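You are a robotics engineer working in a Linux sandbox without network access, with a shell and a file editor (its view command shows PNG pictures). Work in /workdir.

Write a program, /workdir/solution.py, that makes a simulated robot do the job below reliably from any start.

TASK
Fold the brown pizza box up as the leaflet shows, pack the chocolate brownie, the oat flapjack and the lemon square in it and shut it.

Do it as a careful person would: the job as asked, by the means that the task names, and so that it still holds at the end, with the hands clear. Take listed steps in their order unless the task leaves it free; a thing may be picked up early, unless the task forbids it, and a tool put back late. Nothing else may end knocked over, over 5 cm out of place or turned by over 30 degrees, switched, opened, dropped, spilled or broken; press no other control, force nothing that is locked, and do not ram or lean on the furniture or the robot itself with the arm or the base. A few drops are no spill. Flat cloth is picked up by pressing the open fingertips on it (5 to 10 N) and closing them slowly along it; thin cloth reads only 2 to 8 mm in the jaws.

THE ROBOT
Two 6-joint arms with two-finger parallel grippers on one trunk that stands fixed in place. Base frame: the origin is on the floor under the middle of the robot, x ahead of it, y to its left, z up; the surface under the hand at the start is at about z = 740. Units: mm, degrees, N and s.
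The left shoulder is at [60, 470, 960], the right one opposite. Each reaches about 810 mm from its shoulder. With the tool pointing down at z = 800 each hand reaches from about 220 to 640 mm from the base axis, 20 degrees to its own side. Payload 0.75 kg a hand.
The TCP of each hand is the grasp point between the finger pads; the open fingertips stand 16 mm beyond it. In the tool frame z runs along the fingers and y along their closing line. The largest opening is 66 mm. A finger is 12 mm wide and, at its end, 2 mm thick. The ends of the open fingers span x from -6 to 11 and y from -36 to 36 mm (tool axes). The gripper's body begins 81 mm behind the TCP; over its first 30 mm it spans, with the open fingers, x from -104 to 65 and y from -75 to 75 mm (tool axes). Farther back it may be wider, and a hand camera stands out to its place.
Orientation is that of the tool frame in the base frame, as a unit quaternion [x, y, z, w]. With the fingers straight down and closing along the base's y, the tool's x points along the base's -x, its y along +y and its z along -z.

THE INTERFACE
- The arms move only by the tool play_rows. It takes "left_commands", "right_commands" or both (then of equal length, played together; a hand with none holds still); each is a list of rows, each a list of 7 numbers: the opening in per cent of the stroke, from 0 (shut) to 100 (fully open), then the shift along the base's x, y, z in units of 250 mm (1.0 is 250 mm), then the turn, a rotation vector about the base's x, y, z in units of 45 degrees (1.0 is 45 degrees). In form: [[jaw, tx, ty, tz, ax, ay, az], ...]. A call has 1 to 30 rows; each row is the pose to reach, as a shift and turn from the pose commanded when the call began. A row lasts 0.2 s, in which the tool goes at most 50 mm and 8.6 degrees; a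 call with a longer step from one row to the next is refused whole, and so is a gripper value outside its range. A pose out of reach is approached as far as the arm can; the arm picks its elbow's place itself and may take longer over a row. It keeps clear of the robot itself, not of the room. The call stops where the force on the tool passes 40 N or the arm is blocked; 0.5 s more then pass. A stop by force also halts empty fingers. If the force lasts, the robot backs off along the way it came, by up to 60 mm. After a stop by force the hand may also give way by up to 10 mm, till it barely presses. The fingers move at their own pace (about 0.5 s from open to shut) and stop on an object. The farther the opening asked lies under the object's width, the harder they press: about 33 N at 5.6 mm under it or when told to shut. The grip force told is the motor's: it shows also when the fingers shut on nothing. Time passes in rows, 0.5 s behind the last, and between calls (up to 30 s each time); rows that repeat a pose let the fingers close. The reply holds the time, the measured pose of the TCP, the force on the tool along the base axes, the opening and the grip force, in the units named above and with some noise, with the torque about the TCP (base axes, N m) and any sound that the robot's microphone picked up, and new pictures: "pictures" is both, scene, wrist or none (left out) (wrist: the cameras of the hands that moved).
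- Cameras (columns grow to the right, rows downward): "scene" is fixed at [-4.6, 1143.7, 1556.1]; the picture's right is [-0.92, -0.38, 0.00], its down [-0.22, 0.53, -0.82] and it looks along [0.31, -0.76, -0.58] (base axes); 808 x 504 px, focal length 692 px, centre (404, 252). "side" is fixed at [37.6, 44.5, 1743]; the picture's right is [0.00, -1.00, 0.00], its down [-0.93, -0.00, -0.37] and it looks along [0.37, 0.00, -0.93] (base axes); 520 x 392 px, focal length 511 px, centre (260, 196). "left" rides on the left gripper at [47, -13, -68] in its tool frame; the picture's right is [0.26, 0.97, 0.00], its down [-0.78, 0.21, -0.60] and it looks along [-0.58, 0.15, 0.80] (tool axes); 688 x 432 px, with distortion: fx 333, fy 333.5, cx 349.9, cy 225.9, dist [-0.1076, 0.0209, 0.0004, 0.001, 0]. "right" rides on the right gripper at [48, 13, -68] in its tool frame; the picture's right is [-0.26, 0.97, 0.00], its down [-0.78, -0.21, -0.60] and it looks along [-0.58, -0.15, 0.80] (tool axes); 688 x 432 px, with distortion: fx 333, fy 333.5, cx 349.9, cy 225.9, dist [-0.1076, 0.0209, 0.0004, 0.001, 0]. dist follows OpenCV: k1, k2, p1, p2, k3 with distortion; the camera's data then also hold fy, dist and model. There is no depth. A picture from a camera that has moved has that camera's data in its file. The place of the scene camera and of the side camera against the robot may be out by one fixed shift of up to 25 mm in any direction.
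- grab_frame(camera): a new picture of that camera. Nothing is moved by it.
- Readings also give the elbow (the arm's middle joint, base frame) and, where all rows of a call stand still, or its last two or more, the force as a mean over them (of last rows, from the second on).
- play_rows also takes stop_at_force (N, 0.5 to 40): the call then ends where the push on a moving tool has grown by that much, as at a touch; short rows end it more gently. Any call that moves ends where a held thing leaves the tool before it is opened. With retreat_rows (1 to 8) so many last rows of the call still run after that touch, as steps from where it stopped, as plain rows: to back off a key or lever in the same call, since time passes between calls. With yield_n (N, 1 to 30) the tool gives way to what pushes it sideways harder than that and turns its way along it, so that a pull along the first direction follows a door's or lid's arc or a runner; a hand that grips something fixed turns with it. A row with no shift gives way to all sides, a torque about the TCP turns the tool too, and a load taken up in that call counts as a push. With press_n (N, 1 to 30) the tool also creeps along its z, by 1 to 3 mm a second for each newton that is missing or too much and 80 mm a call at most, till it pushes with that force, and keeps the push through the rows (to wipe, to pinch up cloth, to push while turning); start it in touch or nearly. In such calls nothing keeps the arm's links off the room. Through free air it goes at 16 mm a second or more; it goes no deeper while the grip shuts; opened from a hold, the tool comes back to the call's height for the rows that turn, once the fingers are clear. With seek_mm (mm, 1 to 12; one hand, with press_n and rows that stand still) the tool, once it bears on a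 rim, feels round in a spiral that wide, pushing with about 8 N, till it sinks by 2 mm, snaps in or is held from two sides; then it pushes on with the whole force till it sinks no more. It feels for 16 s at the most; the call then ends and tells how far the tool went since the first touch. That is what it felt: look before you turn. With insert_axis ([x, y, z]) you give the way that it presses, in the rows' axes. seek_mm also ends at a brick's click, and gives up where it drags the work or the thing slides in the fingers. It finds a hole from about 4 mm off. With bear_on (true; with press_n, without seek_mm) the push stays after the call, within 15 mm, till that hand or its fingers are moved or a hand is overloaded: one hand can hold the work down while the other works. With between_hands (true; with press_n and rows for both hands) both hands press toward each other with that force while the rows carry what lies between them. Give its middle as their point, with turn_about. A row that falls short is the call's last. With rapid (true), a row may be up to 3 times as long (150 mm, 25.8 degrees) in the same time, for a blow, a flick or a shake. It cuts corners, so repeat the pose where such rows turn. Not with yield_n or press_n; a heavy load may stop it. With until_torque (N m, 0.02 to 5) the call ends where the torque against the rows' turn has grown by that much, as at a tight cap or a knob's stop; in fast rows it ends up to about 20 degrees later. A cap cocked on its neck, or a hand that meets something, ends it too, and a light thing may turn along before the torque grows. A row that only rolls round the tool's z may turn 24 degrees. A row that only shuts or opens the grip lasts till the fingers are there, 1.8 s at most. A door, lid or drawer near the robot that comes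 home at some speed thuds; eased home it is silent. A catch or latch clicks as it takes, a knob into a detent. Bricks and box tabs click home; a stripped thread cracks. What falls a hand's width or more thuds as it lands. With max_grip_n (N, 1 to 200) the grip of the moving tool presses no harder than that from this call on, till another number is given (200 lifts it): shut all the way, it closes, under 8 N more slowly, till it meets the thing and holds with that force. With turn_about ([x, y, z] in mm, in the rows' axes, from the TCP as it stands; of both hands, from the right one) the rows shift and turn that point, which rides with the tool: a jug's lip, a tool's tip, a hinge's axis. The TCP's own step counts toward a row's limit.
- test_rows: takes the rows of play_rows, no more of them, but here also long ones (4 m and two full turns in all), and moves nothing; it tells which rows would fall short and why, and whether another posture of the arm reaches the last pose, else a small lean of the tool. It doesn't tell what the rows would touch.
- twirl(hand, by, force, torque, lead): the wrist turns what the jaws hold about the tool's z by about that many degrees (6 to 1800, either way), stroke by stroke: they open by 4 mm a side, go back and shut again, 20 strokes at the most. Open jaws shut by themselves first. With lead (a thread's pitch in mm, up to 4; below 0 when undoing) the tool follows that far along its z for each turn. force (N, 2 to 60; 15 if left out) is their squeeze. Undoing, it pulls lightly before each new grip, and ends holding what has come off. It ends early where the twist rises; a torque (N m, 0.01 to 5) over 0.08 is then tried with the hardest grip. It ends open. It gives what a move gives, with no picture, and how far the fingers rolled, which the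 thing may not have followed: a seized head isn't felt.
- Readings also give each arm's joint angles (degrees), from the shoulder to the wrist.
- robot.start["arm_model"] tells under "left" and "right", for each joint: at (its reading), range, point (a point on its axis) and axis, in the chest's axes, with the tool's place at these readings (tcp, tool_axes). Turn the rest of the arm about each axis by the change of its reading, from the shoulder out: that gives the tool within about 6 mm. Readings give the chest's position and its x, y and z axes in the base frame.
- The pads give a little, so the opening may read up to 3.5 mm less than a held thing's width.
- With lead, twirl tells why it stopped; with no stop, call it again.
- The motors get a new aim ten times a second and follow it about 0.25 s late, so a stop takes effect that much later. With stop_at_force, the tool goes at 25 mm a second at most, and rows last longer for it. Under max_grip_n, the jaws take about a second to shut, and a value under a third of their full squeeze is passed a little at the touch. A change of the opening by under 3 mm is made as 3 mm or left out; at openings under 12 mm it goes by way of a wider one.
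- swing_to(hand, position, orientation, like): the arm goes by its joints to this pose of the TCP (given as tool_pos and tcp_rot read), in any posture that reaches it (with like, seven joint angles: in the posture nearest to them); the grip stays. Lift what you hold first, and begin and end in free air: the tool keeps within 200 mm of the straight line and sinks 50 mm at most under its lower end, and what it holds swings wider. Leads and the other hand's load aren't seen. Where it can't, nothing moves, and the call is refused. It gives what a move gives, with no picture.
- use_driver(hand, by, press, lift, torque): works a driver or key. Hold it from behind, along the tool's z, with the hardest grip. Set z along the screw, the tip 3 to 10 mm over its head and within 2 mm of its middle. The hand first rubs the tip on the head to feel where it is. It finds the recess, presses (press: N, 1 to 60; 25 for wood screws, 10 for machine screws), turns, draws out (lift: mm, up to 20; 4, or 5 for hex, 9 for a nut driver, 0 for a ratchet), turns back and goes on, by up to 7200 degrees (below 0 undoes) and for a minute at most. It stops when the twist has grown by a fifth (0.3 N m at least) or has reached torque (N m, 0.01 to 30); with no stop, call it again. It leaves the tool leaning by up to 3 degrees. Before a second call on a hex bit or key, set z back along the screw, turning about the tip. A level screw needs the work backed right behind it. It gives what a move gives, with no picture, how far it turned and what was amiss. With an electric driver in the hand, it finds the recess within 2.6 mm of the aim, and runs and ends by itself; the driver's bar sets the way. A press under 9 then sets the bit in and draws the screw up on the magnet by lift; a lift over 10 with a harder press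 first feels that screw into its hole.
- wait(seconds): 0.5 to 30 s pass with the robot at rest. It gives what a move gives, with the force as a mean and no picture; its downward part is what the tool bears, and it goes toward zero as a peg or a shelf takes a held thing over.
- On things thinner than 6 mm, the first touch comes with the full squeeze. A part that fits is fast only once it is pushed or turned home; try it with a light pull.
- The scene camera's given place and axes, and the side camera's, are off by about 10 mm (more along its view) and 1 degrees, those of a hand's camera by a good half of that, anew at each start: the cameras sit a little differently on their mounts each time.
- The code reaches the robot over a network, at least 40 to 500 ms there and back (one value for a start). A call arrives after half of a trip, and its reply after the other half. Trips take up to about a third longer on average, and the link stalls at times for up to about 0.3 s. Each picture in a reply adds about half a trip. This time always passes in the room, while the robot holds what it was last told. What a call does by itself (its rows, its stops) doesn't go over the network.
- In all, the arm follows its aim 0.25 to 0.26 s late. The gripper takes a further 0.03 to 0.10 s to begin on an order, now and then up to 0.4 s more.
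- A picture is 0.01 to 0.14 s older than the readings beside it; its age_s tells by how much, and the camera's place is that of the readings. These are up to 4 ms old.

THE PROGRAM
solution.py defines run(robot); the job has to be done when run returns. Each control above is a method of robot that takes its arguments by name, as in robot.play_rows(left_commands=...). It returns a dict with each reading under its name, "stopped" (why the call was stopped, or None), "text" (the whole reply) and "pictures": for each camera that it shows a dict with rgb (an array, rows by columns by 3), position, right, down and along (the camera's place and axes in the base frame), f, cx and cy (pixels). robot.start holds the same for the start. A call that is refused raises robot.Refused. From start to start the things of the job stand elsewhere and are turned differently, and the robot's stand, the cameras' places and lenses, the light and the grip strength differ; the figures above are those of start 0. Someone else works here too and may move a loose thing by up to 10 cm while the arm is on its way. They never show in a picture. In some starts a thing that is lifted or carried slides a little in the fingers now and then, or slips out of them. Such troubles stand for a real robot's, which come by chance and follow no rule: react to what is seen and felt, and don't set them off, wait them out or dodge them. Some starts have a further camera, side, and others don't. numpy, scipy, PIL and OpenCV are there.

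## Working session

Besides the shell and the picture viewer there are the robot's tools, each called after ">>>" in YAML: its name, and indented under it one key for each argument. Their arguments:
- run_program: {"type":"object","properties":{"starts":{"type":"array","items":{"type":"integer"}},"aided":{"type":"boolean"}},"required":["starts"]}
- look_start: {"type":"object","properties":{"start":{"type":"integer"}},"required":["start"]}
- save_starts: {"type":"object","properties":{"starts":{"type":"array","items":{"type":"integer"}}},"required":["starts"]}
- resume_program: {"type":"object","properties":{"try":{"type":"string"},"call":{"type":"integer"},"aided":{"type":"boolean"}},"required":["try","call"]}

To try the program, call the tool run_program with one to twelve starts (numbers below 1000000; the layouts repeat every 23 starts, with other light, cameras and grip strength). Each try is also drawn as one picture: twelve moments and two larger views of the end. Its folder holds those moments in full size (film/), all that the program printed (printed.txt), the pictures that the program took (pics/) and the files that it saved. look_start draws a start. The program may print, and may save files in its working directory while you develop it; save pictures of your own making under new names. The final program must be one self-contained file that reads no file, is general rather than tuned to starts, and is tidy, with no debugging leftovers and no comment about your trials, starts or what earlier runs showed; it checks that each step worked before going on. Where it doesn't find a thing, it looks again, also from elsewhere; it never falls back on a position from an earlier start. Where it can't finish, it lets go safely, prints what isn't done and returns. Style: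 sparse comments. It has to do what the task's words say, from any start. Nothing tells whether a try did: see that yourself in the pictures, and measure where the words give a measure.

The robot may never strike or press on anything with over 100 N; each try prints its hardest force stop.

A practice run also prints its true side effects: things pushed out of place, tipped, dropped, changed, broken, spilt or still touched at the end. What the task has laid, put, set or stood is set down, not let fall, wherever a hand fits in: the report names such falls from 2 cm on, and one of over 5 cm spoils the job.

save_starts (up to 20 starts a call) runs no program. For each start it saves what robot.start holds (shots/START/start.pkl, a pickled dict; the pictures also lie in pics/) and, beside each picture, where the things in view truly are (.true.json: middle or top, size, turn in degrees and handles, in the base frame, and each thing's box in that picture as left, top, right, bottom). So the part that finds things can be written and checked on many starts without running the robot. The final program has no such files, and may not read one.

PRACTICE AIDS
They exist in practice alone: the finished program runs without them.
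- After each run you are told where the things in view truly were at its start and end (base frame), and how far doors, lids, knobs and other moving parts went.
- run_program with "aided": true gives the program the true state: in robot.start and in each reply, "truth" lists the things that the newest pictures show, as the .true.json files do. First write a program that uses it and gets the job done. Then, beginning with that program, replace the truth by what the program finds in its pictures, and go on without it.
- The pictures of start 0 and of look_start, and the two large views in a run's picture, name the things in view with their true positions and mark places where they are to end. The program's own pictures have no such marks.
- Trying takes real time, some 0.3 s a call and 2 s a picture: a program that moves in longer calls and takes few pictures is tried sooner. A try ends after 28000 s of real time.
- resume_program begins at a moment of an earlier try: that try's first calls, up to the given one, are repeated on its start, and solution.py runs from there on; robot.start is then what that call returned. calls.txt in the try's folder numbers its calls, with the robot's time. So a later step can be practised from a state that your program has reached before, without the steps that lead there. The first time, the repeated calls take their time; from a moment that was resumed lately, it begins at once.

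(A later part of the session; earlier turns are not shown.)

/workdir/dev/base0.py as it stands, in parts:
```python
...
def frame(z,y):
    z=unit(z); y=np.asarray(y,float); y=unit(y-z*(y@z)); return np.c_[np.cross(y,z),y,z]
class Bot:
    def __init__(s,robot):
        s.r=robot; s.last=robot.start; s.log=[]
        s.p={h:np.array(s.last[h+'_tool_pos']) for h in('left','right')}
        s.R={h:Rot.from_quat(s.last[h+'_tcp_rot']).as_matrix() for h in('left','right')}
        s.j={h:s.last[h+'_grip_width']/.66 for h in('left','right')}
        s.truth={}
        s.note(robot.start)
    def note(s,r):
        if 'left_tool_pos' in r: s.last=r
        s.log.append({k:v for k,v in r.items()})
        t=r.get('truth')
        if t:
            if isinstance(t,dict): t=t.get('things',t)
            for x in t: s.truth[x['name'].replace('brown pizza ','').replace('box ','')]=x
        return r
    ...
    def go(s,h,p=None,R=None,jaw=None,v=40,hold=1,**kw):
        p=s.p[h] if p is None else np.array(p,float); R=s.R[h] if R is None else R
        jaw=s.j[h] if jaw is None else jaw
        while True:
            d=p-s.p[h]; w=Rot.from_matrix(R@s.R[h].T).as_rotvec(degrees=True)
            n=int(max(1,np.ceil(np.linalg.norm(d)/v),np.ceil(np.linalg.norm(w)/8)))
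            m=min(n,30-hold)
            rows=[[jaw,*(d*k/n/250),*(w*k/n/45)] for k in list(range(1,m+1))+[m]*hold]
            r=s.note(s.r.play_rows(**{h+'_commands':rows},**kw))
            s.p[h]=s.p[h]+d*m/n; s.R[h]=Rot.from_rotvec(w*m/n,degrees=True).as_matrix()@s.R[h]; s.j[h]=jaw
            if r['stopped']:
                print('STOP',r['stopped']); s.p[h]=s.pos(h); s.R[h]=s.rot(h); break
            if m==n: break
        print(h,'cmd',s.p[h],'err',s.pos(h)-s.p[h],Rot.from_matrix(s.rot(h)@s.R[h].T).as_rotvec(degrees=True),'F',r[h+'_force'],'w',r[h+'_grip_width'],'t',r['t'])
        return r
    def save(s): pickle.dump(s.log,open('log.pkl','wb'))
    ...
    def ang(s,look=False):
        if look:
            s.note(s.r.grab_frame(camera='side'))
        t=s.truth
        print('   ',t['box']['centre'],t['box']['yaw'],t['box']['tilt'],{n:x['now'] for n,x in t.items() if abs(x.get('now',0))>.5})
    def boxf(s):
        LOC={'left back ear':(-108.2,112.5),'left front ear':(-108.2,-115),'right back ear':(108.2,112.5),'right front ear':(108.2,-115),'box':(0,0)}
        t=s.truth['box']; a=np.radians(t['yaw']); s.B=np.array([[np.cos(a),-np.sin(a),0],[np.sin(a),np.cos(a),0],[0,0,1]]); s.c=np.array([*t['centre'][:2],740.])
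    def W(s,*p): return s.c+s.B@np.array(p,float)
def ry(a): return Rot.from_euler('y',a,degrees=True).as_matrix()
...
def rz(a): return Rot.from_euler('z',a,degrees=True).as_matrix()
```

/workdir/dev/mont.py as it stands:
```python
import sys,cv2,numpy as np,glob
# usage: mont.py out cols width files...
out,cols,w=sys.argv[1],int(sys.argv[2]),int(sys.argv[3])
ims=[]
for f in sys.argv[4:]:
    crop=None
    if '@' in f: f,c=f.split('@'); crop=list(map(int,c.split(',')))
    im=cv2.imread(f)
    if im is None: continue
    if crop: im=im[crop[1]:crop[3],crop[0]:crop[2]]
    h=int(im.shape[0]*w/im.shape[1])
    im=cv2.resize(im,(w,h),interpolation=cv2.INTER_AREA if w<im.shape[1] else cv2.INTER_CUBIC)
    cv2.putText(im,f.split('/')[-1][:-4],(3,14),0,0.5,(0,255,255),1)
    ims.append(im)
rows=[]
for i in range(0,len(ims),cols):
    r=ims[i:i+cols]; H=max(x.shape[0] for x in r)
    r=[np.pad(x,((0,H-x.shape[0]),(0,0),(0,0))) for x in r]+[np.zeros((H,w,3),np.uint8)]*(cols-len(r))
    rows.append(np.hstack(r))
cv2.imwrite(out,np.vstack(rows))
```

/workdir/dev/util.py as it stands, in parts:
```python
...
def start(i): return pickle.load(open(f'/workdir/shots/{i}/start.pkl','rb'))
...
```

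```bash
cd /workdir; head -8 runs/004_start15/printed.txt; python3 - <<'E'
import pickle
L=pickle.load(open('/workdir/runs/004_start15/log.pkl','rb'))
std=set(L[1])
for i,r in enumerate(L):
    print(i,{k:v for k,v in r.items() if k not in std})
print(L[11]['text'])
E
python3 dev/mont.py tmp/a.png 2 700 $(ls runs/004_start15/pics/*scene.png | sed -n '2p') $(ls runs/004_start15/pics/*left.png | sed -n '4p')
```

```text
right cmd [408.7  54.2 852.2] err [-4.3 -5.1 -5.4] [-0.5  1.1  0.4] F [-5.9, -7.2, 2.3] w 0.0 t 3.2
right cmd [408.7  54.2 772.2] err [-3.5 -3.5 -2.7] [-0.1  1.   0.4] F [-1.8, -3.3, 3.5] w 0.0 t 4.5
right cmd [408.7  54.2 762.2] err [-3.5 -3.6 -0.2] [-0.1  0.8  0.5] F [-3.4, -4.4, 5.5] w 0.0 t 5.8
right cmd [408.7  54.2 757.2] err [-2.2 -2.   4.3] [0.3 0.6 0.5] F [-5.3, -8.0, 11.2] w 0.0 t 7.1
right cmd [408.7  54.2 752.2] err [-1.  -0.2  9.4] [0.7 0.4 0.3] F [-6.3, -8.2, 13.8] w 0.0 t 8.4
right cmd [408.7  54.2 747.2] err [-0.   1.5 13.9] [1.4 0.2 0.4] F [-5.8, -8.9, 17.1] w 0.0 t 9.7
right cmd [408.7  54.2 742.2] err [ 1.4  3.5 18.9] [ 1.8 -0.   0.3] F [-7.6, -9.1, 19.8] w 0.0 t 11.0
right cmd [408.7  54.2 737.2] err [ 2.2  4.8 23.5] [ 2.2 -0.3  0.3] F [-7.5, -9.5, 22.9] w 0.0 t 12.2
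0 {'arm_model': {'left': {'at': [54.66, 29.04, 0.0, 66.24, -0.02, 85.71, 54.43], 'range': [[-175.0, 175.0], [-104.0, 70.0], [0.0, 0.0], [2.0, 178.0], [-175.0, 175.0], [-105.0, 126.0], [-175.0, 175.0]], 'point': [[60.0, 470.0, -48.0], [60.0, 470.0, 0.0], [60.0, 470.0, 0.0], [174.4, 308.7, 233.4], [289.6, 146.3, 215.0], [347.2, 65.1, 205.8], [346.1, 66.6, 101.1]], 'axis': [[0.0, 0.0, -1.0], [0.8157, 0.5785, 0.0], [0.0, 0.0, 0.0], [0.8157, 0.5785, 0.0], [-0.576, 0.8123, 0.092], [0.8157, 0.5784, 0.0004], [0.0097, -0.0143, 0.9999]], 'slides': [False, False, False, False, False, False, False], 'tcp': [345.3, 67.9, 6.1], 'tool_axes': [[-1.0, 0.0031, 0.0089], [0.0032, 0.9999, 0.0142], [-0.0089, 0.0143, -0.9999]]}, 'right': {'at': [30.69, 2.89, 0.0, 83.54, -0.08, 94.43, 30.48], 'range': [[-175.0, 175.0], [-104.0, 70.0], [0.0, 0.0], [2.0, 178.0], [-175.0, 175.0], [-105.0, 126.0], [-175.0, 175.0]], 'point': [[60.0, -470.0, -48.1], [60.0, -470.0, 0.0], [60.0, -470.0, 0.0], [124.1, -431.9, 296.6], [295.8, -330.1, 309.1], [381.6, -279.1, 315.3], [380.4, -280.0, 210.6]], 'axis': [[0.0, 0.0, 1.0], [-0.5103, 0.86, 0.0], [0.0, 0.0, 0.0], [-0.5103, 0.86, 0.0], [0.8583, 0.5094, 0.0624], [-0.5103, 0.86, -0.0013], [-0.0122, -0.0088, -0.9999]], 'slides': [False, False, False, False, False, False, False], 'tcp': [379.3, -280.9, 115.6], 'tool_axes': [[-0.9999, -0.0027, 0.0114], [-0.0028, 1.0, -0.0088], [-0.0114, -0.0088, -0.9999]]}}}
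1 {}
2 {}
3 {'left_mean force': [2.47, -3.63, 1.01], 'right_mean force': [-3.27, -4.08, 5.54]}
4 {'left_mean force': [2.0, -3.12, 0.58], 'right_mean force': [-5.74, -7.11, 10.35]}
5 {'left_mean force': [2.37, -2.97, 0.92], 'right_mean force': [-5.78, -8.43, 13.46]}
6 {'left_mean force': [1.56, -2.46, 1.27], 'right_mean force': [-6.06, -8.81, 16.92]}
7 {'left_mean force': [1.98, -2.35, 0.78], 'right_mean force': [-6.24, -9.65, 19.79]}
8 {'left_mean force': [1.5, -2.03, 0.62], 'right_mean force': [-6.85, -10.41, 22.15]}
9 {"left joints allow a turn about the tool's z of": [160.0, -180.0]}
10 {"left joints allow a turn about the tool's z of": [170.0, -170.0]}
11 {'left_mean force': [1.3, -1.82, 3.53], 'right_mean force': [-6.16, -9.14, 21.25], "left joints allow a turn about the tool's z of": [0.0, 0.0]}
12 {'left hand out of reach, approached as far as the arm can': "row 1 (row 1: the arm would meet the robot's body; short by 5.0 mm and 0.0 degrees)", "left joints allow a turn about the tool's z of": [0.0, 0.0]}
13 {'left hand out of reach, approached as far as the arm can': "row 1 (row 1: the arm would meet the robot's body; short by 5.0 mm and 0.0 degrees)", "left joints allow a turn about the tool's z of": [0.0, 0.0]}
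14 {'left hand out of reach, approached as far as the arm can': "row 1 (row 1: the arm would meet the robot's body; short by 5.0 mm and 0.0 degrees)", "left joints allow a turn about the tool's z of": [0.0, 0.0]}
15 {'left_mean force': [0.69, -1.12, 3.08], 'left hand out of reach, approached as far as the arm can': "row 3 (row 3: the arm would meet the robot's body; short by 3.0 mm and 0.0 degrees)", 'right_mean force': [-6.05, -8.44, 21.07], "left joints allow a turn about the tool's z of": [0.0, 0.0]}
16 {"left joints allow a turn about the tool's z of": [170.0, -170.0]}
17 {"left joints allow a turn about the tool's z of": [170.0, -180.0]}
18 {"left joints allow a turn about the tool's z of": [170.0, -180.0]}
19 {"left joints allow a turn about the tool's z of": [170.0, -180.0]}
20 {"left joints allow a turn about the tool's z of": [160.0, -180.0]}
21 {"left joints allow a turn about the tool's z of": [160.0, -180.0]}
22 {"left joints allow a turn about the tool's z of": [160.0, -190.0]}
23 {"left joints allow a turn about the tool's z of": [160.0, -190.0]}
24 {"left joints allow a turn about the tool's z of": [150.0, -190.0]}
25 {"left joints allow a turn about the tool's z of": [150.0, -190.0]}
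26 {"left joints allow a turn about the tool's z of": [160.0, -180.0]}
27 {"left joints allow a turn about the tool's z of": [150.0, -190.0]}
28 {'left_mean force': [0.82, -0.94, -4.5], 'right_mean force': [-4.03, -6.15, 19.59]}
29 {'taken': ''}
t: 18.3
left_tool_pos: [274.1, 164.0, 786.1]
left_tcp_rot: [0.696, 0.698, 0.114, 0.119]
left_force: [0.8, -1.9, 4.4]
left_mean force: [1.3, -1.82, 3.53]
left_wrist_torque: [0.18, 0.03, 0.13]
left_grip_width: 66.0
left_grasp_force: 0.0
left_joint angles: [64.0, 21.2, 0.0, 123.0, -33.7, 31.5, 2.4]
left_elbow: [132.1, 323.0, 1218.1]
right_tool_pos: [411.2, 59.5, 760.7]
right_tcp_rot: [-0.636, 0.681, 0.178, 0.316]
right_force: [-6.7, -9.3, 21.2]
right_mean force: [-6.16, -9.14, 21.25]
right_wrist_torque: [-0.12, 0.19, 0.13]
right_grip_width: 0.0
right_grasp_force: 19.9
right_joint angles: [52.3, 52.2, 0.0, 76.7, 52.7, 16.9, -80.3]
right_elbow: [227.1, -254.0, 1097.1]
left joints allow a turn about the tool's z of: [0.0, 0.0]
chest position: [-0.2, -0.2, 960.0]
chest axes: [[1.0, 0.0, 0.0004], [0.0, 1.0, 0.0002], [-0.0004, -0.0002, 1.0]]
```

View /workdir/tmp/a.png

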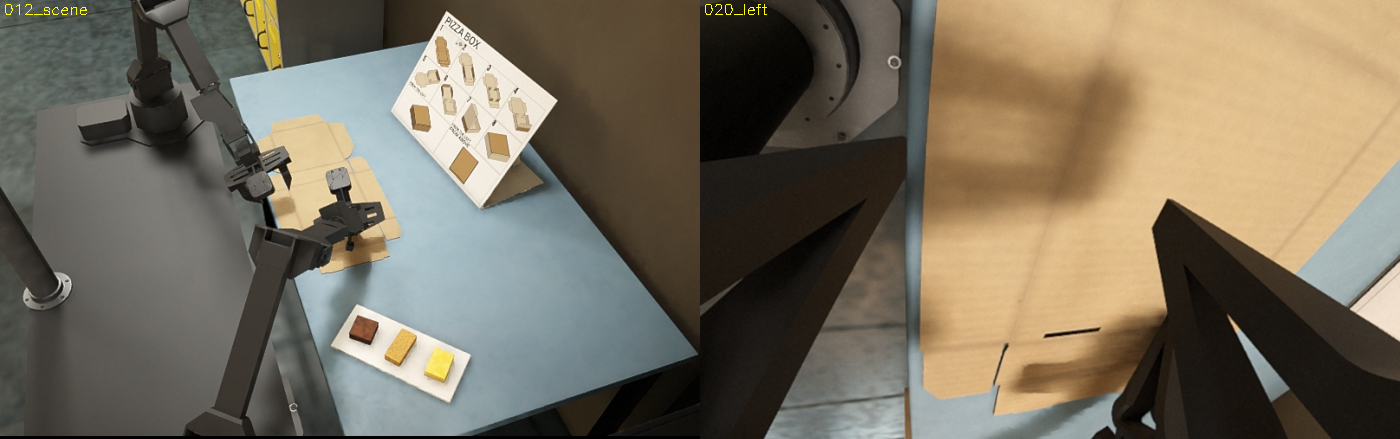

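```bash
cd /workdir; cat > dev/kin.py <<'E'
import numpy as np, cv2, pickle
from scipy.spatial.transform import Rotation as Rot
np.set_printoptions(suppress=True, precision=1, linewidth=200)
def unit(v):
    v=np.asarray(v,float); return v/np.linalg.norm(v)
def turn(axis,deg): return cv2.Rodrigues(unit(axis)*np.radians(deg))[0]
def rotvec(R): return Rot.from_matrix(R).as_rotvec()
J6=[0,1,3,4,5,6]
class Kin:
    def __init__(s,m,chest):
        s.q0=np.array(m['at'])[J6]; s.rng=np.array(m['range'])[J6]
        s.pt=np.array(m['point'])[J6]+chest; s.ax=np.array([unit(a) for a in np.array(m['axis'])[J6]])
        s.p0=np.array(m['tcp'])+chest; s.R0=Rot.from_matrix(np.array(m['tool_axes']).T).as_matrix()
    def fk(s,q):
        R=np.eye(3); t=np.zeros(3); P=np.zeros((6,3)); A=np.zeros((6,3))
        for i in range(6):
            P[i]=R@s.pt[i]+t; A[i]=R@s.ax[i]
            Q=cv2.Rodrigues(A[i]*np.radians(q[i]-s.q0[i]))[0]
            R=Q@R; t=Q@(t-P[i])+P[i]
        p=R@s.p0+t
        return p,R@s.R0,np.r_[np.cross(A,p-P).T,A.T],P
    def ik(s,p,R,q):
        q=np.array(q,float)
        for _ in range(40):
            p1,R1,J,_=s.fk(q); e=np.r_[p-p1,200*rotvec(R@R1.T)]
            if np.abs(e).max()<.01: break
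            J=J*np.array([1,1,1,200,200,200])[:,None]
            d=np.degrees(J.T@np.linalg.solve(J@J.T+4*np.eye(6),e)); q=np.clip(q+d*min(1,20/np.abs(d).max()),*s.rng.T)
        return q,np.linalg.norm(e)
E
cat > dev/an1.py <<'E'
from kin import *
import re
np.set_printoptions(precision=2)
L=pickle.load(open('/workdir/runs/004_start15/log.pkl','rb'))
K={h:Kin(L[0]['arm_model'][h],np.array([0,0,960.])) for h in('left','right')}
for h in K:
    p,R,J,P=K[h].fk(np.zeros(6)); print(h,p,R,P,J[3:].T,sep='\n')
from base0 import frame
Rr=frame([0.2,0.6,-.75],[-1,0,0])
for i,z in zip(range(1,9),(852.2,772.2,762.2,757.2,752.2,747.2,742.2,737.2)):
    r=L[i];q=np.array(r['right_joint angles'])[J6]; p,R,J,_=K['right'].fk(q)
    qc,e=K['right'].ik(np.array([408.7,54.2,z]),Rr,q)
    F=np.array(r.get('right_mean force',r['right_force']));T=np.array(r['right_wrist_torque'])
    tau=-(J[:3].T@F/1000+J[3:].T@T)
    print(p-r['right_tool_pos'],'dq',qc-q,'tau',tau)
E
cd dev; python3 an1.py
```

```text
left
[ 119.52  469.9  1759.72]
[[ 1.  0. -0.]
 [-0.  1. -0.]
 [ 0.  0.  1.]]
[[  60.    470.    912.  ]
 [  60.    470.    960.  ]
 [ 119.59  470.01 1260.05]
 [ 119.59  470.03 1460.01]
 [ 119.59  470.04 1559.99]
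 [ 119.64  469.96 1664.7 ]]
[[ 0.  0. -1.]
 [-0.  1.  0.]
 [-0.  1.  0.]
 [ 0.  0. -1.]
 [-0.  1.  0.]
 [ 0.  0. -1.]]
right
[ 119.36 -470.02 1759.71]
[[ 1. -0. -0.]
 [ 0.  1.  0.]
 [ 0. -0.  1.]]
[[  60.   -470.    911.9 ]
 [  60.   -470.    960.  ]
 [ 119.52 -469.95 1259.98]
 [ 119.47 -470.02 1459.98]
 [ 119.5  -469.94 1559.99]
 [ 119.42 -469.96 1664.7 ]]
[[ 0.  0.  1.]
 [ 0.  1.  0.]
 [ 0.  1.  0.]
 [-0.  0.  1.]
 [ 0.  1. -0.]
 [-0.  0.  1.]]
[ 0.4 -0.1 -0.1] dq [ 0.3  0.2 -1.2 -1.4 -0.6  1.4] tau [-0.7  0.2 -2.1  0.2 -1.4  0.1]
[ 0.3 -0.3 -0.1] dq [ 0.3  0.2 -0.9 -2.  -0.6  2.1] tau [ 0.1  1.3 -0.2  0.1 -0.4  0.1]
[0.3 0.1 0.4] dq [ 0.3  0.6 -1.1 -2.3 -0.7  2.4] tau [-0.5  2.3  0.   0.  -0.6  0.1]
[-0.2 -0.3 -0.1] dq [ 0.3  0.9 -1.  -2.3 -0.7  2.3] tau [-0.7  4.4  0.3 -0.  -0.8  0. ]
[0.5 0.2 0.4] dq [ 0.3  1.3 -0.7 -2.1 -0.7  1.9] tau [-0.2  6.2  1.1 -0.1 -0.6  0. ]
[ 0.4 -0.4 -0.6] dq [ 0.4  1.5 -0.7 -3.3 -0.9  3.1] tau [-0.3  8.3  2.2 -0.2 -0.5  0. ]
[ 0.6 -0.3 -0.3] dq [ 0.4  1.9 -0.5 -3.4 -0.9  3.1] tau [-0.1 10.   3.  -0.3 -0.4  0. ]
[ 0.8 -0.4 -0.1] dq [ 0.4  2.4 -0.7 -3.9 -0.7  3.5] tau [-0.2 11.3  3.6 -0.4 -0.5  0. ]
```

```bash
cd /workdir; python3 dev/mont.py tmp/a.png 2 800 runs/004_start15/pics/020_left.png@200,280,400,430 runs/003_start0/pics/008_left.png@200,0,400,150
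```

```text
(no output)
```

View /workdir/tmp/a.png

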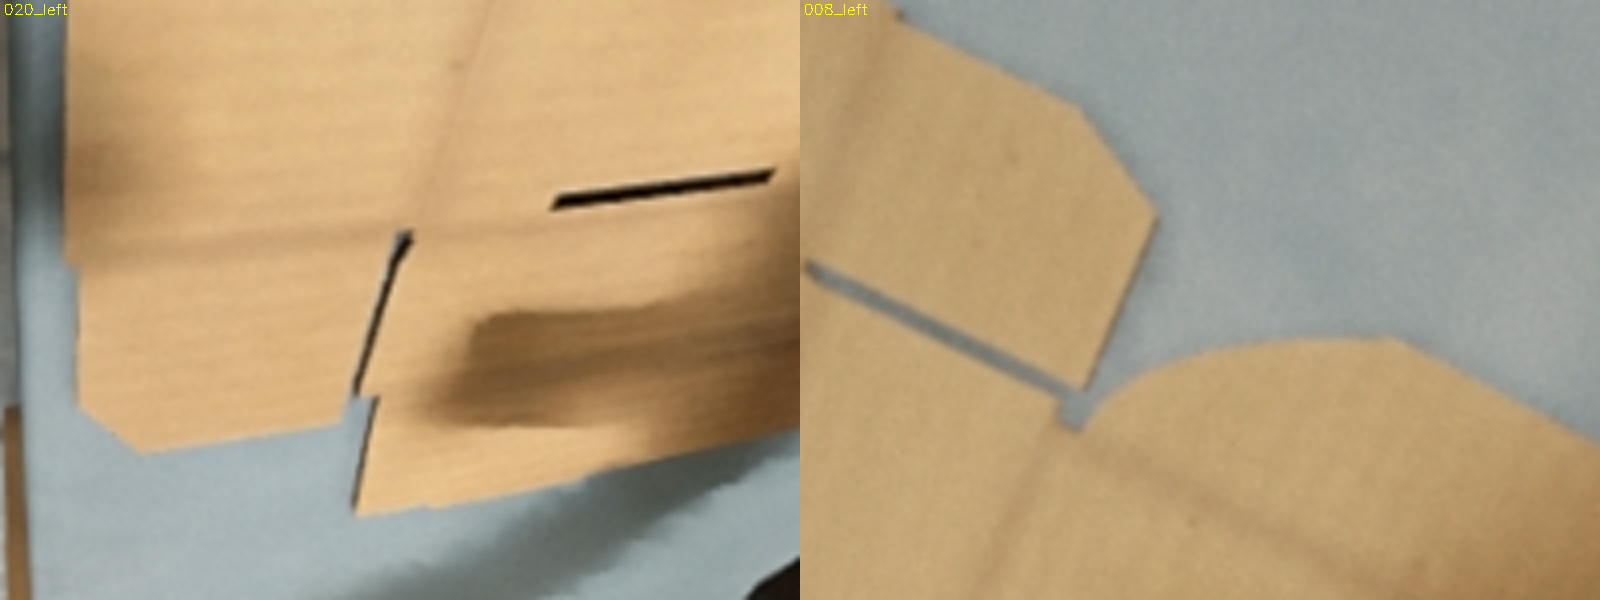

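```bash
cd /workdir; python3 - <<'E'
s=open('dev/base0.py').read()
s=s.replace("s.R={h:Rot.from_quat(s.last[h+'_tcp_rot']).as_matrix() for h in('left','right')}","s.R={h:np.diag([-1.,1,-1]) for h in('left','right')}")
s=s.replace("        t=r.get('truth')\n","        for k in r:\n            if 'reach' in k or 'sound' in k: print('!!',k,r[k])\n        t=r.get('truth')\n")
open('dev/base0.py','w').write(s)
E
cat > dev/e2.py <<'E'
def run(robot):
    b=Bot(robot); b.boxf(); W=b.W
    Rr=frame([0.15,0.5,-.85],[-1,0,0])
    tip=np.array([0,0,16.])
    b.go('right',W(10,-70,100)-Rr@tip,Rr,jaw=0)
    b.go('right',W(10,-70,20)-Rr@tip)
    b.go('right',W(10,-74,-8)-Rr@tip,v=5,hold=2)
    Rl=b.B@ry(-20)@frame([0,0,-1],[1,0,0]); f=np.array([0,-33,16.])
    b.go('left',W(-145,50,100)-Rl@f,Rl,jaw=100)
    b.go('left',W(-145,50,20)-Rl@f,pictures='both');b.ang();b.boxf()
    for z in (10,5,0,-5,-8):
        b.go('left',W(-145,50,z)-Rl@f,hold=2)
    b.go('left',W(-135,50,-3)-Rl@f,v=3,pictures='wrist');b.ang()
    b.go('left',W(-120,50,-1)-Rl@f,v=3,pictures='wrist');b.ang()
    for a in (10,20,35,50,70,90,105,120):
        t=np.radians(a); r=36
        b.go('left',W(-84-r*np.cos(t),50,r*np.sin(t)+1.5)-Rl@f,v=4,pictures='both' if a in(20,50,90,120) else 'wrist');b.ang()
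    b.go('left',W(-110,50,35)-Rl@f,v=6,pictures='both');b.ang()
    b.go('left',W(-110,50,100)-Rl@f,pictures='both');b.ang()
    b.note(robot.wait(seconds=10)); b.ang(True)
    b.save()
E
cat dev/base0.py dev/e2.py > solution.py
```

```text
(no output)
```

>>> run_program:
  starts: [17]
  aided: true

```text
start 17: the program ran to its end; ended at 47 s after 24 calls; force stops 0; side effects: bake box is still touched; picture: runs/005_start17/film.png
truly, at the start (base frame, mm): brown pizza box middle [465.0, 60.0, 741.0], turned -6.0 degrees; chocolate brownie middle [407.0, -283.0, 758.0], turned -52.0 degrees; brown pizza box inside top [465.0, 62.0, 743.0], turned -6.0 degrees; oat flapjack middle [476.0, -241.0, 757.0], turned -62.0 degrees; lemon square middle [544.0, -199.0, 757.0], turned -55.0 degrees; brown pizza box left side middle [357.0, 70.0, 741.0], turned to 0.0 degrees (shut 90.0, open 0.0); white serving board middle [476.0, -241.0, 744.0], turned -58.0 degrees; brown pizza box inner wall middle [449.0, -107.0, 741.0], turned to 0.0 degrees (shut 90.0, open 0.0); brown pizza box left back ear middle [368.0, 183.0, 741.0], turned to 0.0 degrees (shut 90.0, open 0.0); brown pizza box wall top middle [451.0, -80.0, 741.0], turned to -0.0 degrees (shut 90.0, open 0.0); brown pizza box left front ear middle [346.0, -44.0, 741.0], turned to -0.0 degrees (shut 90.0, open 0.0); brown pizza box front wall middle [454.0, -53.0, 741.0], turned to -0.0 degrees (shut 90.0, open 0.0); brown pizza box back wall middle [476.0, 173.0, 741.0], turned to -0.0 degrees (shut 90.0, open 0.0); brown pizza box left lid wing middle [389.0, 293.0, 741.0], turned to 0.0 degrees (shut 90.0, open 0.0); brown pizza box right front ear middle [561.0, -65.0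, 741.0], turned to -0.0 degrees (shut 90.0, open 0.0); brown pizza box lid middle [486.0, 280.0, 741.0], turned to 0.0 degrees (shut 90.0, open 0.0)
truly, at the end (base frame, mm): brown pizza box middle [470.0, 63.0, 741.0], turned -6.0 degrees; chocolate brownie middle [407.0, -283.0, 758.0], turned -52.0 degrees; brown pizza box inside top [470.0, 65.0, 743.0], turned -6.0 degrees; oat flapjack middle [476.0, -241.0, 757.0], turned -62.0 degrees; lemon square middle [544.0, -199.0, 757.0], turned -55.0 degrees; brown pizza box front wall middle [457.0, -50.0, 742.0], turned to 0.0 degrees (shut 90.0, open 0.0); brown pizza box wall top middle [454.0, -77.0, 742.0], turned to -0.0 degrees (shut 90.0, open 0.0); brown pizza box inner wall middle [451.0, -104.0, 742.0], turned to -0.0 degrees (shut 90.0, open 0.0); brown pizza box right front ear middle [565.0, -63.0, 742.0], turned to 0.0 degrees (shut 90.0, open 0.0); brown pizza box left front ear middle [350.0, -39.0, 742.0], turned to 0.0 degrees (shut 90.0, open 0.0); brown pizza box left back ear middle [375.0, 187.0, 742.0], turned to 0.0 degrees (shut 90.0, open 0.0); brown pizza box left side middle [362.0, 75.0, 742.0], turned to 0.4 degrees (shut 90.0, open 0.0); brown pizza box right side middle [577.0, 51.0, 742.0], turned to 0.0 degrees (shut 90.0, open 0.0); brown pizza box back wall middle [482.0, 176.0, 741.0], turned to -0.0 degrees (shut 90.0, open 0.0); brown pizza box left lid wing middle [396.0, 297.0, 742.0], turned to 0.0 degrees (shut 90.0, open 0.0); brown pizza box right back ear middle [589.0, 163.0, 742.0], turned to 0.0 degrees (shut 90.0, open 0.0)
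truly, parts that move: brown pizza box left side turns from 90 (shut) to 0 (open) degrees: 0 at the start, 0 to 0.4 on the way, 0.4 at the end; brown pizza box inner wall turns from 90 (shut) to 0 (open) degrees: 0 at the start, 0 to 0 on the way, -0 at the end; brown pizza box left back ear turns from 90 (shut) to 0 (open) degrees: 0 at the start, 0 to 0 on the way, 0 at the end; brown pizza box wall top turns from 90 (shut) to 0 (open) degrees: -0 at the start, -0 to -0 on the way, -0 at the end; brown pizza box left front ear turns from 90 (shut) to 0 (open) degrees: -0 at the start, -0 to -0 on the way, 0 at the end; brown pizza box front wall turns from 90 (shut) to 0 (open) degrees: -0 at the start, -0 to -0 on the way, 0 at the end; brown pizza box back wall turns from 90 (shut) to 0 (open) degrees: -0 at the start, -0 to -0 on the way, -0 at the end; brown pizza box left lid wing turns from 90 (shut) to 0 (open) degrees: 0 at the start, 0 to 0 on the way, 0 at the end
t cmd [464.8 -22.7 745.6] err [-0.   4.8 15.3] [ 0.8 -0.2  0.3] F [-3.0, -4.7, 15.3] w 0.0 t 6.6
left cmd [351.4 122.2 866.3] err [-2.6  1.5 -2.1] [ 1.4  1.3 -0.1] F [5.2, -7.2, -1.4] w 66.0 t 10.0
left cmd [351.4 122.2 786.3] err [-0.1 -0.3  5.4] [ 0.5  0.5 -0.2] F [0.7, -2.2, 3.5] w 66.0 t 11.2
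    [467.0, 63.0, 741.0] -5.0 0 {}
left cmd [352.3 122.8 776.3] err [-0.4 -0.2  5.1] [ 0.6  0.5 -0.3] F [1.4, -3.1, 3.5] w 66.0 t 12.5
left cmd [352.3 122.8 771.3] err [-0.2 -0.5  5.5] [ 0.6  0.5 -0.4] F [0.5, -3.4, 3.8] w 66.0 t 13.7
left cmd [352.3 122.8 766.3] err [-0.2  0.2  6.4] [ 0.5  0.4 -0.2] F [1.8, -2.6, 2.7] w 66.0 t 14.9
left cmd [352.3 122.8 761.3] err [-0.3  0.7  5.7] [ 0.6  0.6 -0.2] F [0.4, -0.6, 4.4] w 66.0 t 16.1
left cmd [352.3 122.8 758.3] err [-0.4  0.5  8.5] [ 0.6  0.3 -0.5] F [-1.7, -0.2, 10.7] w 66.0 t 17.3
left cmd [362.3 121.9 763.3] err [-9.1  1.   3.3] [ 1.   0.9 -1.1] F [-8.2, 8.8, 6.4] w 66.0 t 18.9
    [467.0, 63.0, 741.0] -5.0 0 {}
left cmd [377.2 120.6 765.3] err [-9.6  2.5  1.6] [ 1.2  1.1 -0.8] F [-8.5, 7.7, 2.9] w 66.0 t 20.9
    [469.0, 63.0, 741.0] -6.0 0 {}
left cmd [377.8 120.6 774.1] err [-8.5  5.3 -6.3] [ 1.8  1.4 -0.4] F [-3.6, 3.5, -3.4] w 66.0 t 22.4
    [469.0, 63.0, 742.0] -6.0 0 {}
left cmd [379.4 120.4 780.1] err [-7.2  8.  -9.9] [ 2.   1.6 -0.2] F [-0.5, 1.2, -5.8] w 66.0 t 23.6
    [469.0, 63.0, 742.0] -6.0 0 {}
left cmd [383.7 120.  788.5] err [ -7.2   7.9 -10.3] [ 2.1  1.7 -0.4] F [-0.3, 2.1, -6.6] w 66.0 t 25.1
    [469.0, 63.0, 742.0] -6.0 0 {}
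left cmd [390.  119.5 795.4] err [ -7.1   7.  -10. ] [ 2.1  1.7 -0.2] F [-1.1, 1.7, -6.1] w 66.0 t 26.6
    [469.0, 63.0, 741.0] -6.0 0 {}
left cmd [400.8 118.5 801.7] err [-5.7  4.6 -6.1] [ 1.6  1.4 -0.3] F [-2.5, 3.8, -2.3] w 66.0 t 28.2
    [469.0, 63.0, 741.0] -6.0 0 {}
left cmd [413.1 117.5 803.8] err [-5.2  3.5  0.7] [ 0.9  1.  -0.2] F [-6.1, 7.1, 1.0] w 66.0 t 29.9
    [469.0, 63.0, 741.0] -6.0 0 {}
left cmd [422.4 116.6 802.6] err [-5.1  2.5  2.2] [ 0.9  0.8 -0.3] F [-5.5, 7.6, 1.3] w 66.0 t 31.4
    [470.0, 63.0, 741.0] -6.0 0 {}
left cmd [431.  115.9 799. ] err [-4.8  2.8  1.8] [ 0.9  0.8 -0.3] F [-6.6, 7.8, 1.4] w 66.0 t 32.8
    [470.0, 63.0, 741.0] -6.0 0 {}
left cmd [387.2 119.7 801.3] err [-2.2  5.1 -6. ] [ 1.7  1.4 -0.1] F [6.0, -8.6, -3.9] w 66.0 t 35.3
    [470.0, 63.0, 741.0] -6.0 0 {}
left cmd [387.2 119.7 866.3] err [-4.2  5.9 -9.9] [2.  1.6 0.1] F [-0.5, 0.2, -5.1] w 66.0 t 36.6
    [470.0, 63.0, 741.0] -6.0 0 {}
    [470.0, 63.0, 741.0] -6.0 0 {}
```

```bash
cd /workdir; ls runs/005_start17/pics/*.png | xargs -n1 basename | tr '\n' ' '; f=($(ls runs/005_start17/pics/*left.png)); s=($(ls runs/005_start17/pics/*scene.png)); python3 dev/mont.py tmp/a.png 3 560 ${f[2]}@130,60,410,270 ${f[3]}@130,60,410,270 ${f[4]}@130,60,410,270 ${f[5]}@130,60,410,270 ${f[7]}@130,60,410,270 ${s[2]}@250,50,650,350
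```

```text
000_left.png 000_right.png 000_scene.png 000_side.png 006_left.png 006_scene.png 013_left.png 014_left.png 015_left.png 017_left.png 017_scene.png 018_left.png 019_left.png 019_scene.png 020_left.png 021_left.png 021_scene.png 022_left.png 023_left.png 023_scene.png 024_left.png 024_scene.png 025_left.png 025_scene.png 028_side.png 
```

View /workdir/tmp/a.png

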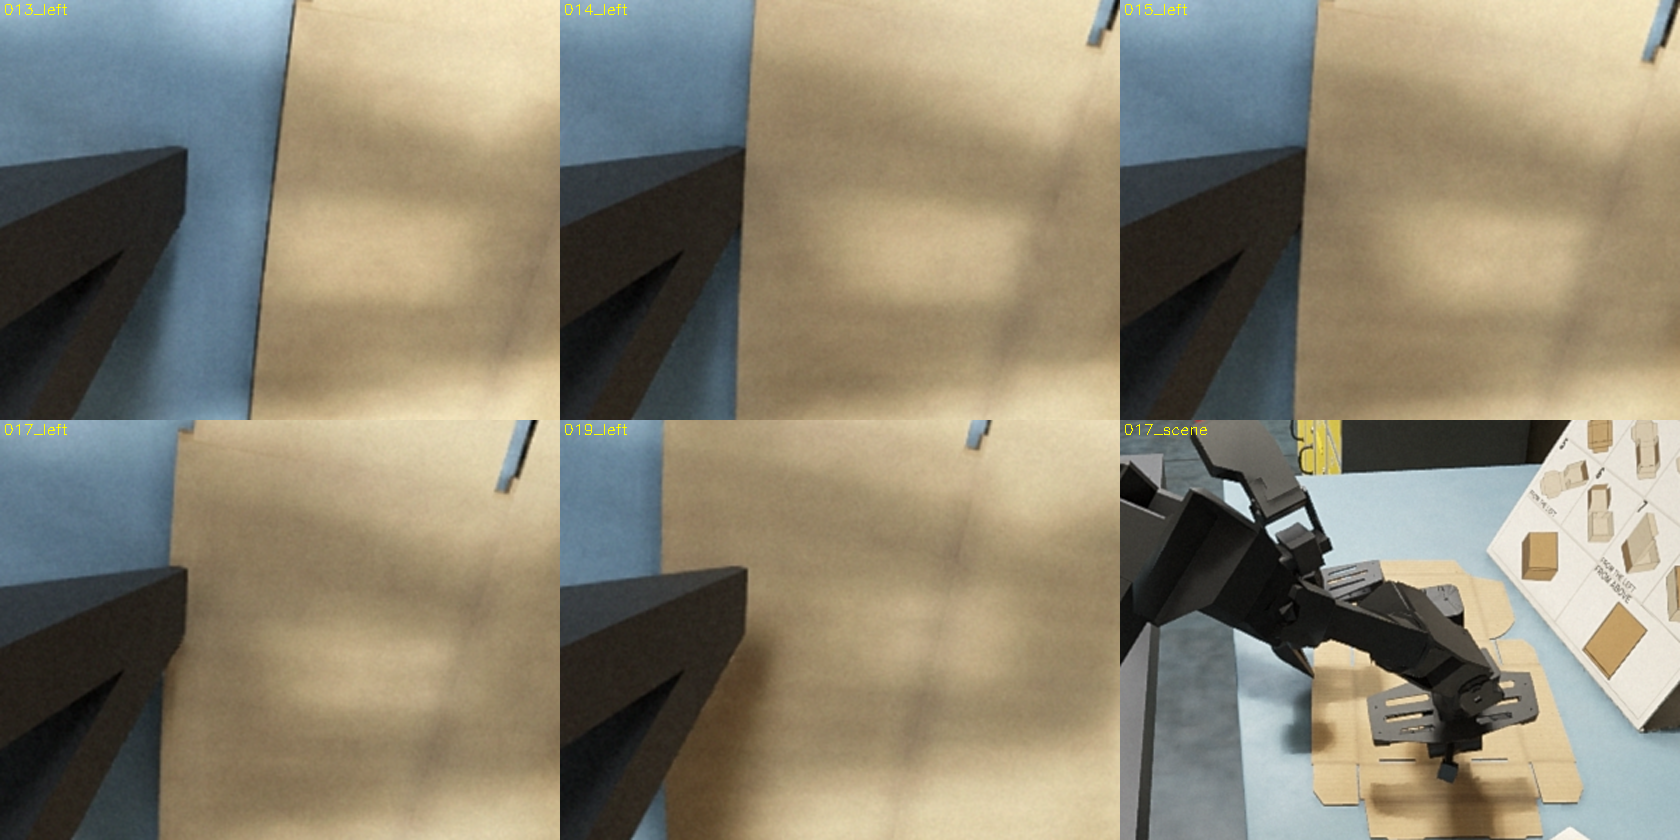

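```bash
cd /workdir; python3 - <<'E'
s=open('dev/base0.py').read()
s=s.replace("        print(h,'cmd'","        s.log[-1]['cmd']=(h,s.p[h].copy(),s.R[h].copy())\n        if not QUIET: print(h,'cmd'").replace("def unit","QUIET=False\ndef unit")
open('dev/base0.py','w').write(s)
E
cat > dev/e3.py <<'E'
QUIET=True
def run(robot):
    b=Bot(robot); b.boxf(); W=b.W
    rng=np.random.default_rng(int(b.c[0]))
    K={h:Kin(robot.start['arm_model'][h],np.array([0,0,960.])) for h in('left','right')}
    D=np.diag([-1.,1,-1])
    for h,o,sg in(('left','right',1),('right','left',-1)):
        b.go(o,[330,-sg*400,1030],D)
        n=0
        for _ in range(5000):
            p=W(rng.uniform(-110,100),rng.uniform(-200,300),rng.uniform(70,190))
            R=Rot.from_rotvec([rng.uniform(-35,35),rng.uniform(-35,35),0],degrees=True).as_matrix()@rz(rng.uniform(-110,110))@D
            pts=np.array([p+R@np.array(v) for v in([-110,0,-100],[70,0,-80],[0,80,-90],[0,-80,-90],[0,0,-200])])
            if pts[:,0].min()<240 or pts[:,0].max()>620 or pts[:,2].min()<800: continue
            q=np.array(b.last[h+'_joint angles'])[J6]; ok=True
            w=Rot.from_matrix(R@b.R[h].T).as_rotvec()
            for t in np.linspace(0,1,8)[1:]:
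                q,e=K[h].ik(b.p[h]+t*(p-b.p[h]),Rot.from_rotvec(w*t).as_matrix()@b.R[h],q)
                if e>.1 or q[4]<15 or q[2]<30 or abs(q[5])>165 or abs(q[3])>120: ok=False;break
            if not ok: continue
            look=p+R@np.array([47,0,-68.]); d=R@unit([-.1,0,1]); hit=look+d*(740-look[2])/d[2]; u=b.B.T@(hit-b.c)
            if abs(u[0])>130 or not -190<u[1]<300: continue
            b.go(h,p,R,jaw=100,hold=2,pictures='wrist')
            for k in range(2):
                b.go(h,b.p[h]+rng.normal(0,6,3),Rot.from_rotvec(rng.normal(0,1.5,3),degrees=True).as_matrix()@b.R[h],hold=2,pictures='wrist' if k and n%3==0 else 'none')
            n+=1
            if n==24: break
        b.go(h,[380,sg*100,1000],D)
    if b.c[0]>460:
        b.go('left',[400,300,1000],D)
        b.go('right',[400,-130,1030],frame([0,1,-.05],[-1,0,0]))
        for a,j in((0,100),(90,100),(90,0),(45,0),(0,0),(-90,0)):
            b.go('left',[400,90,990],rz(a)@D,jaw=j,hold=3)
            b.note(robot.grab_frame(camera='right'))
    b.save()
E
cat dev/base0.py dev/kin.py dev/e3.py > solution.py
```

```text
(no output)
```

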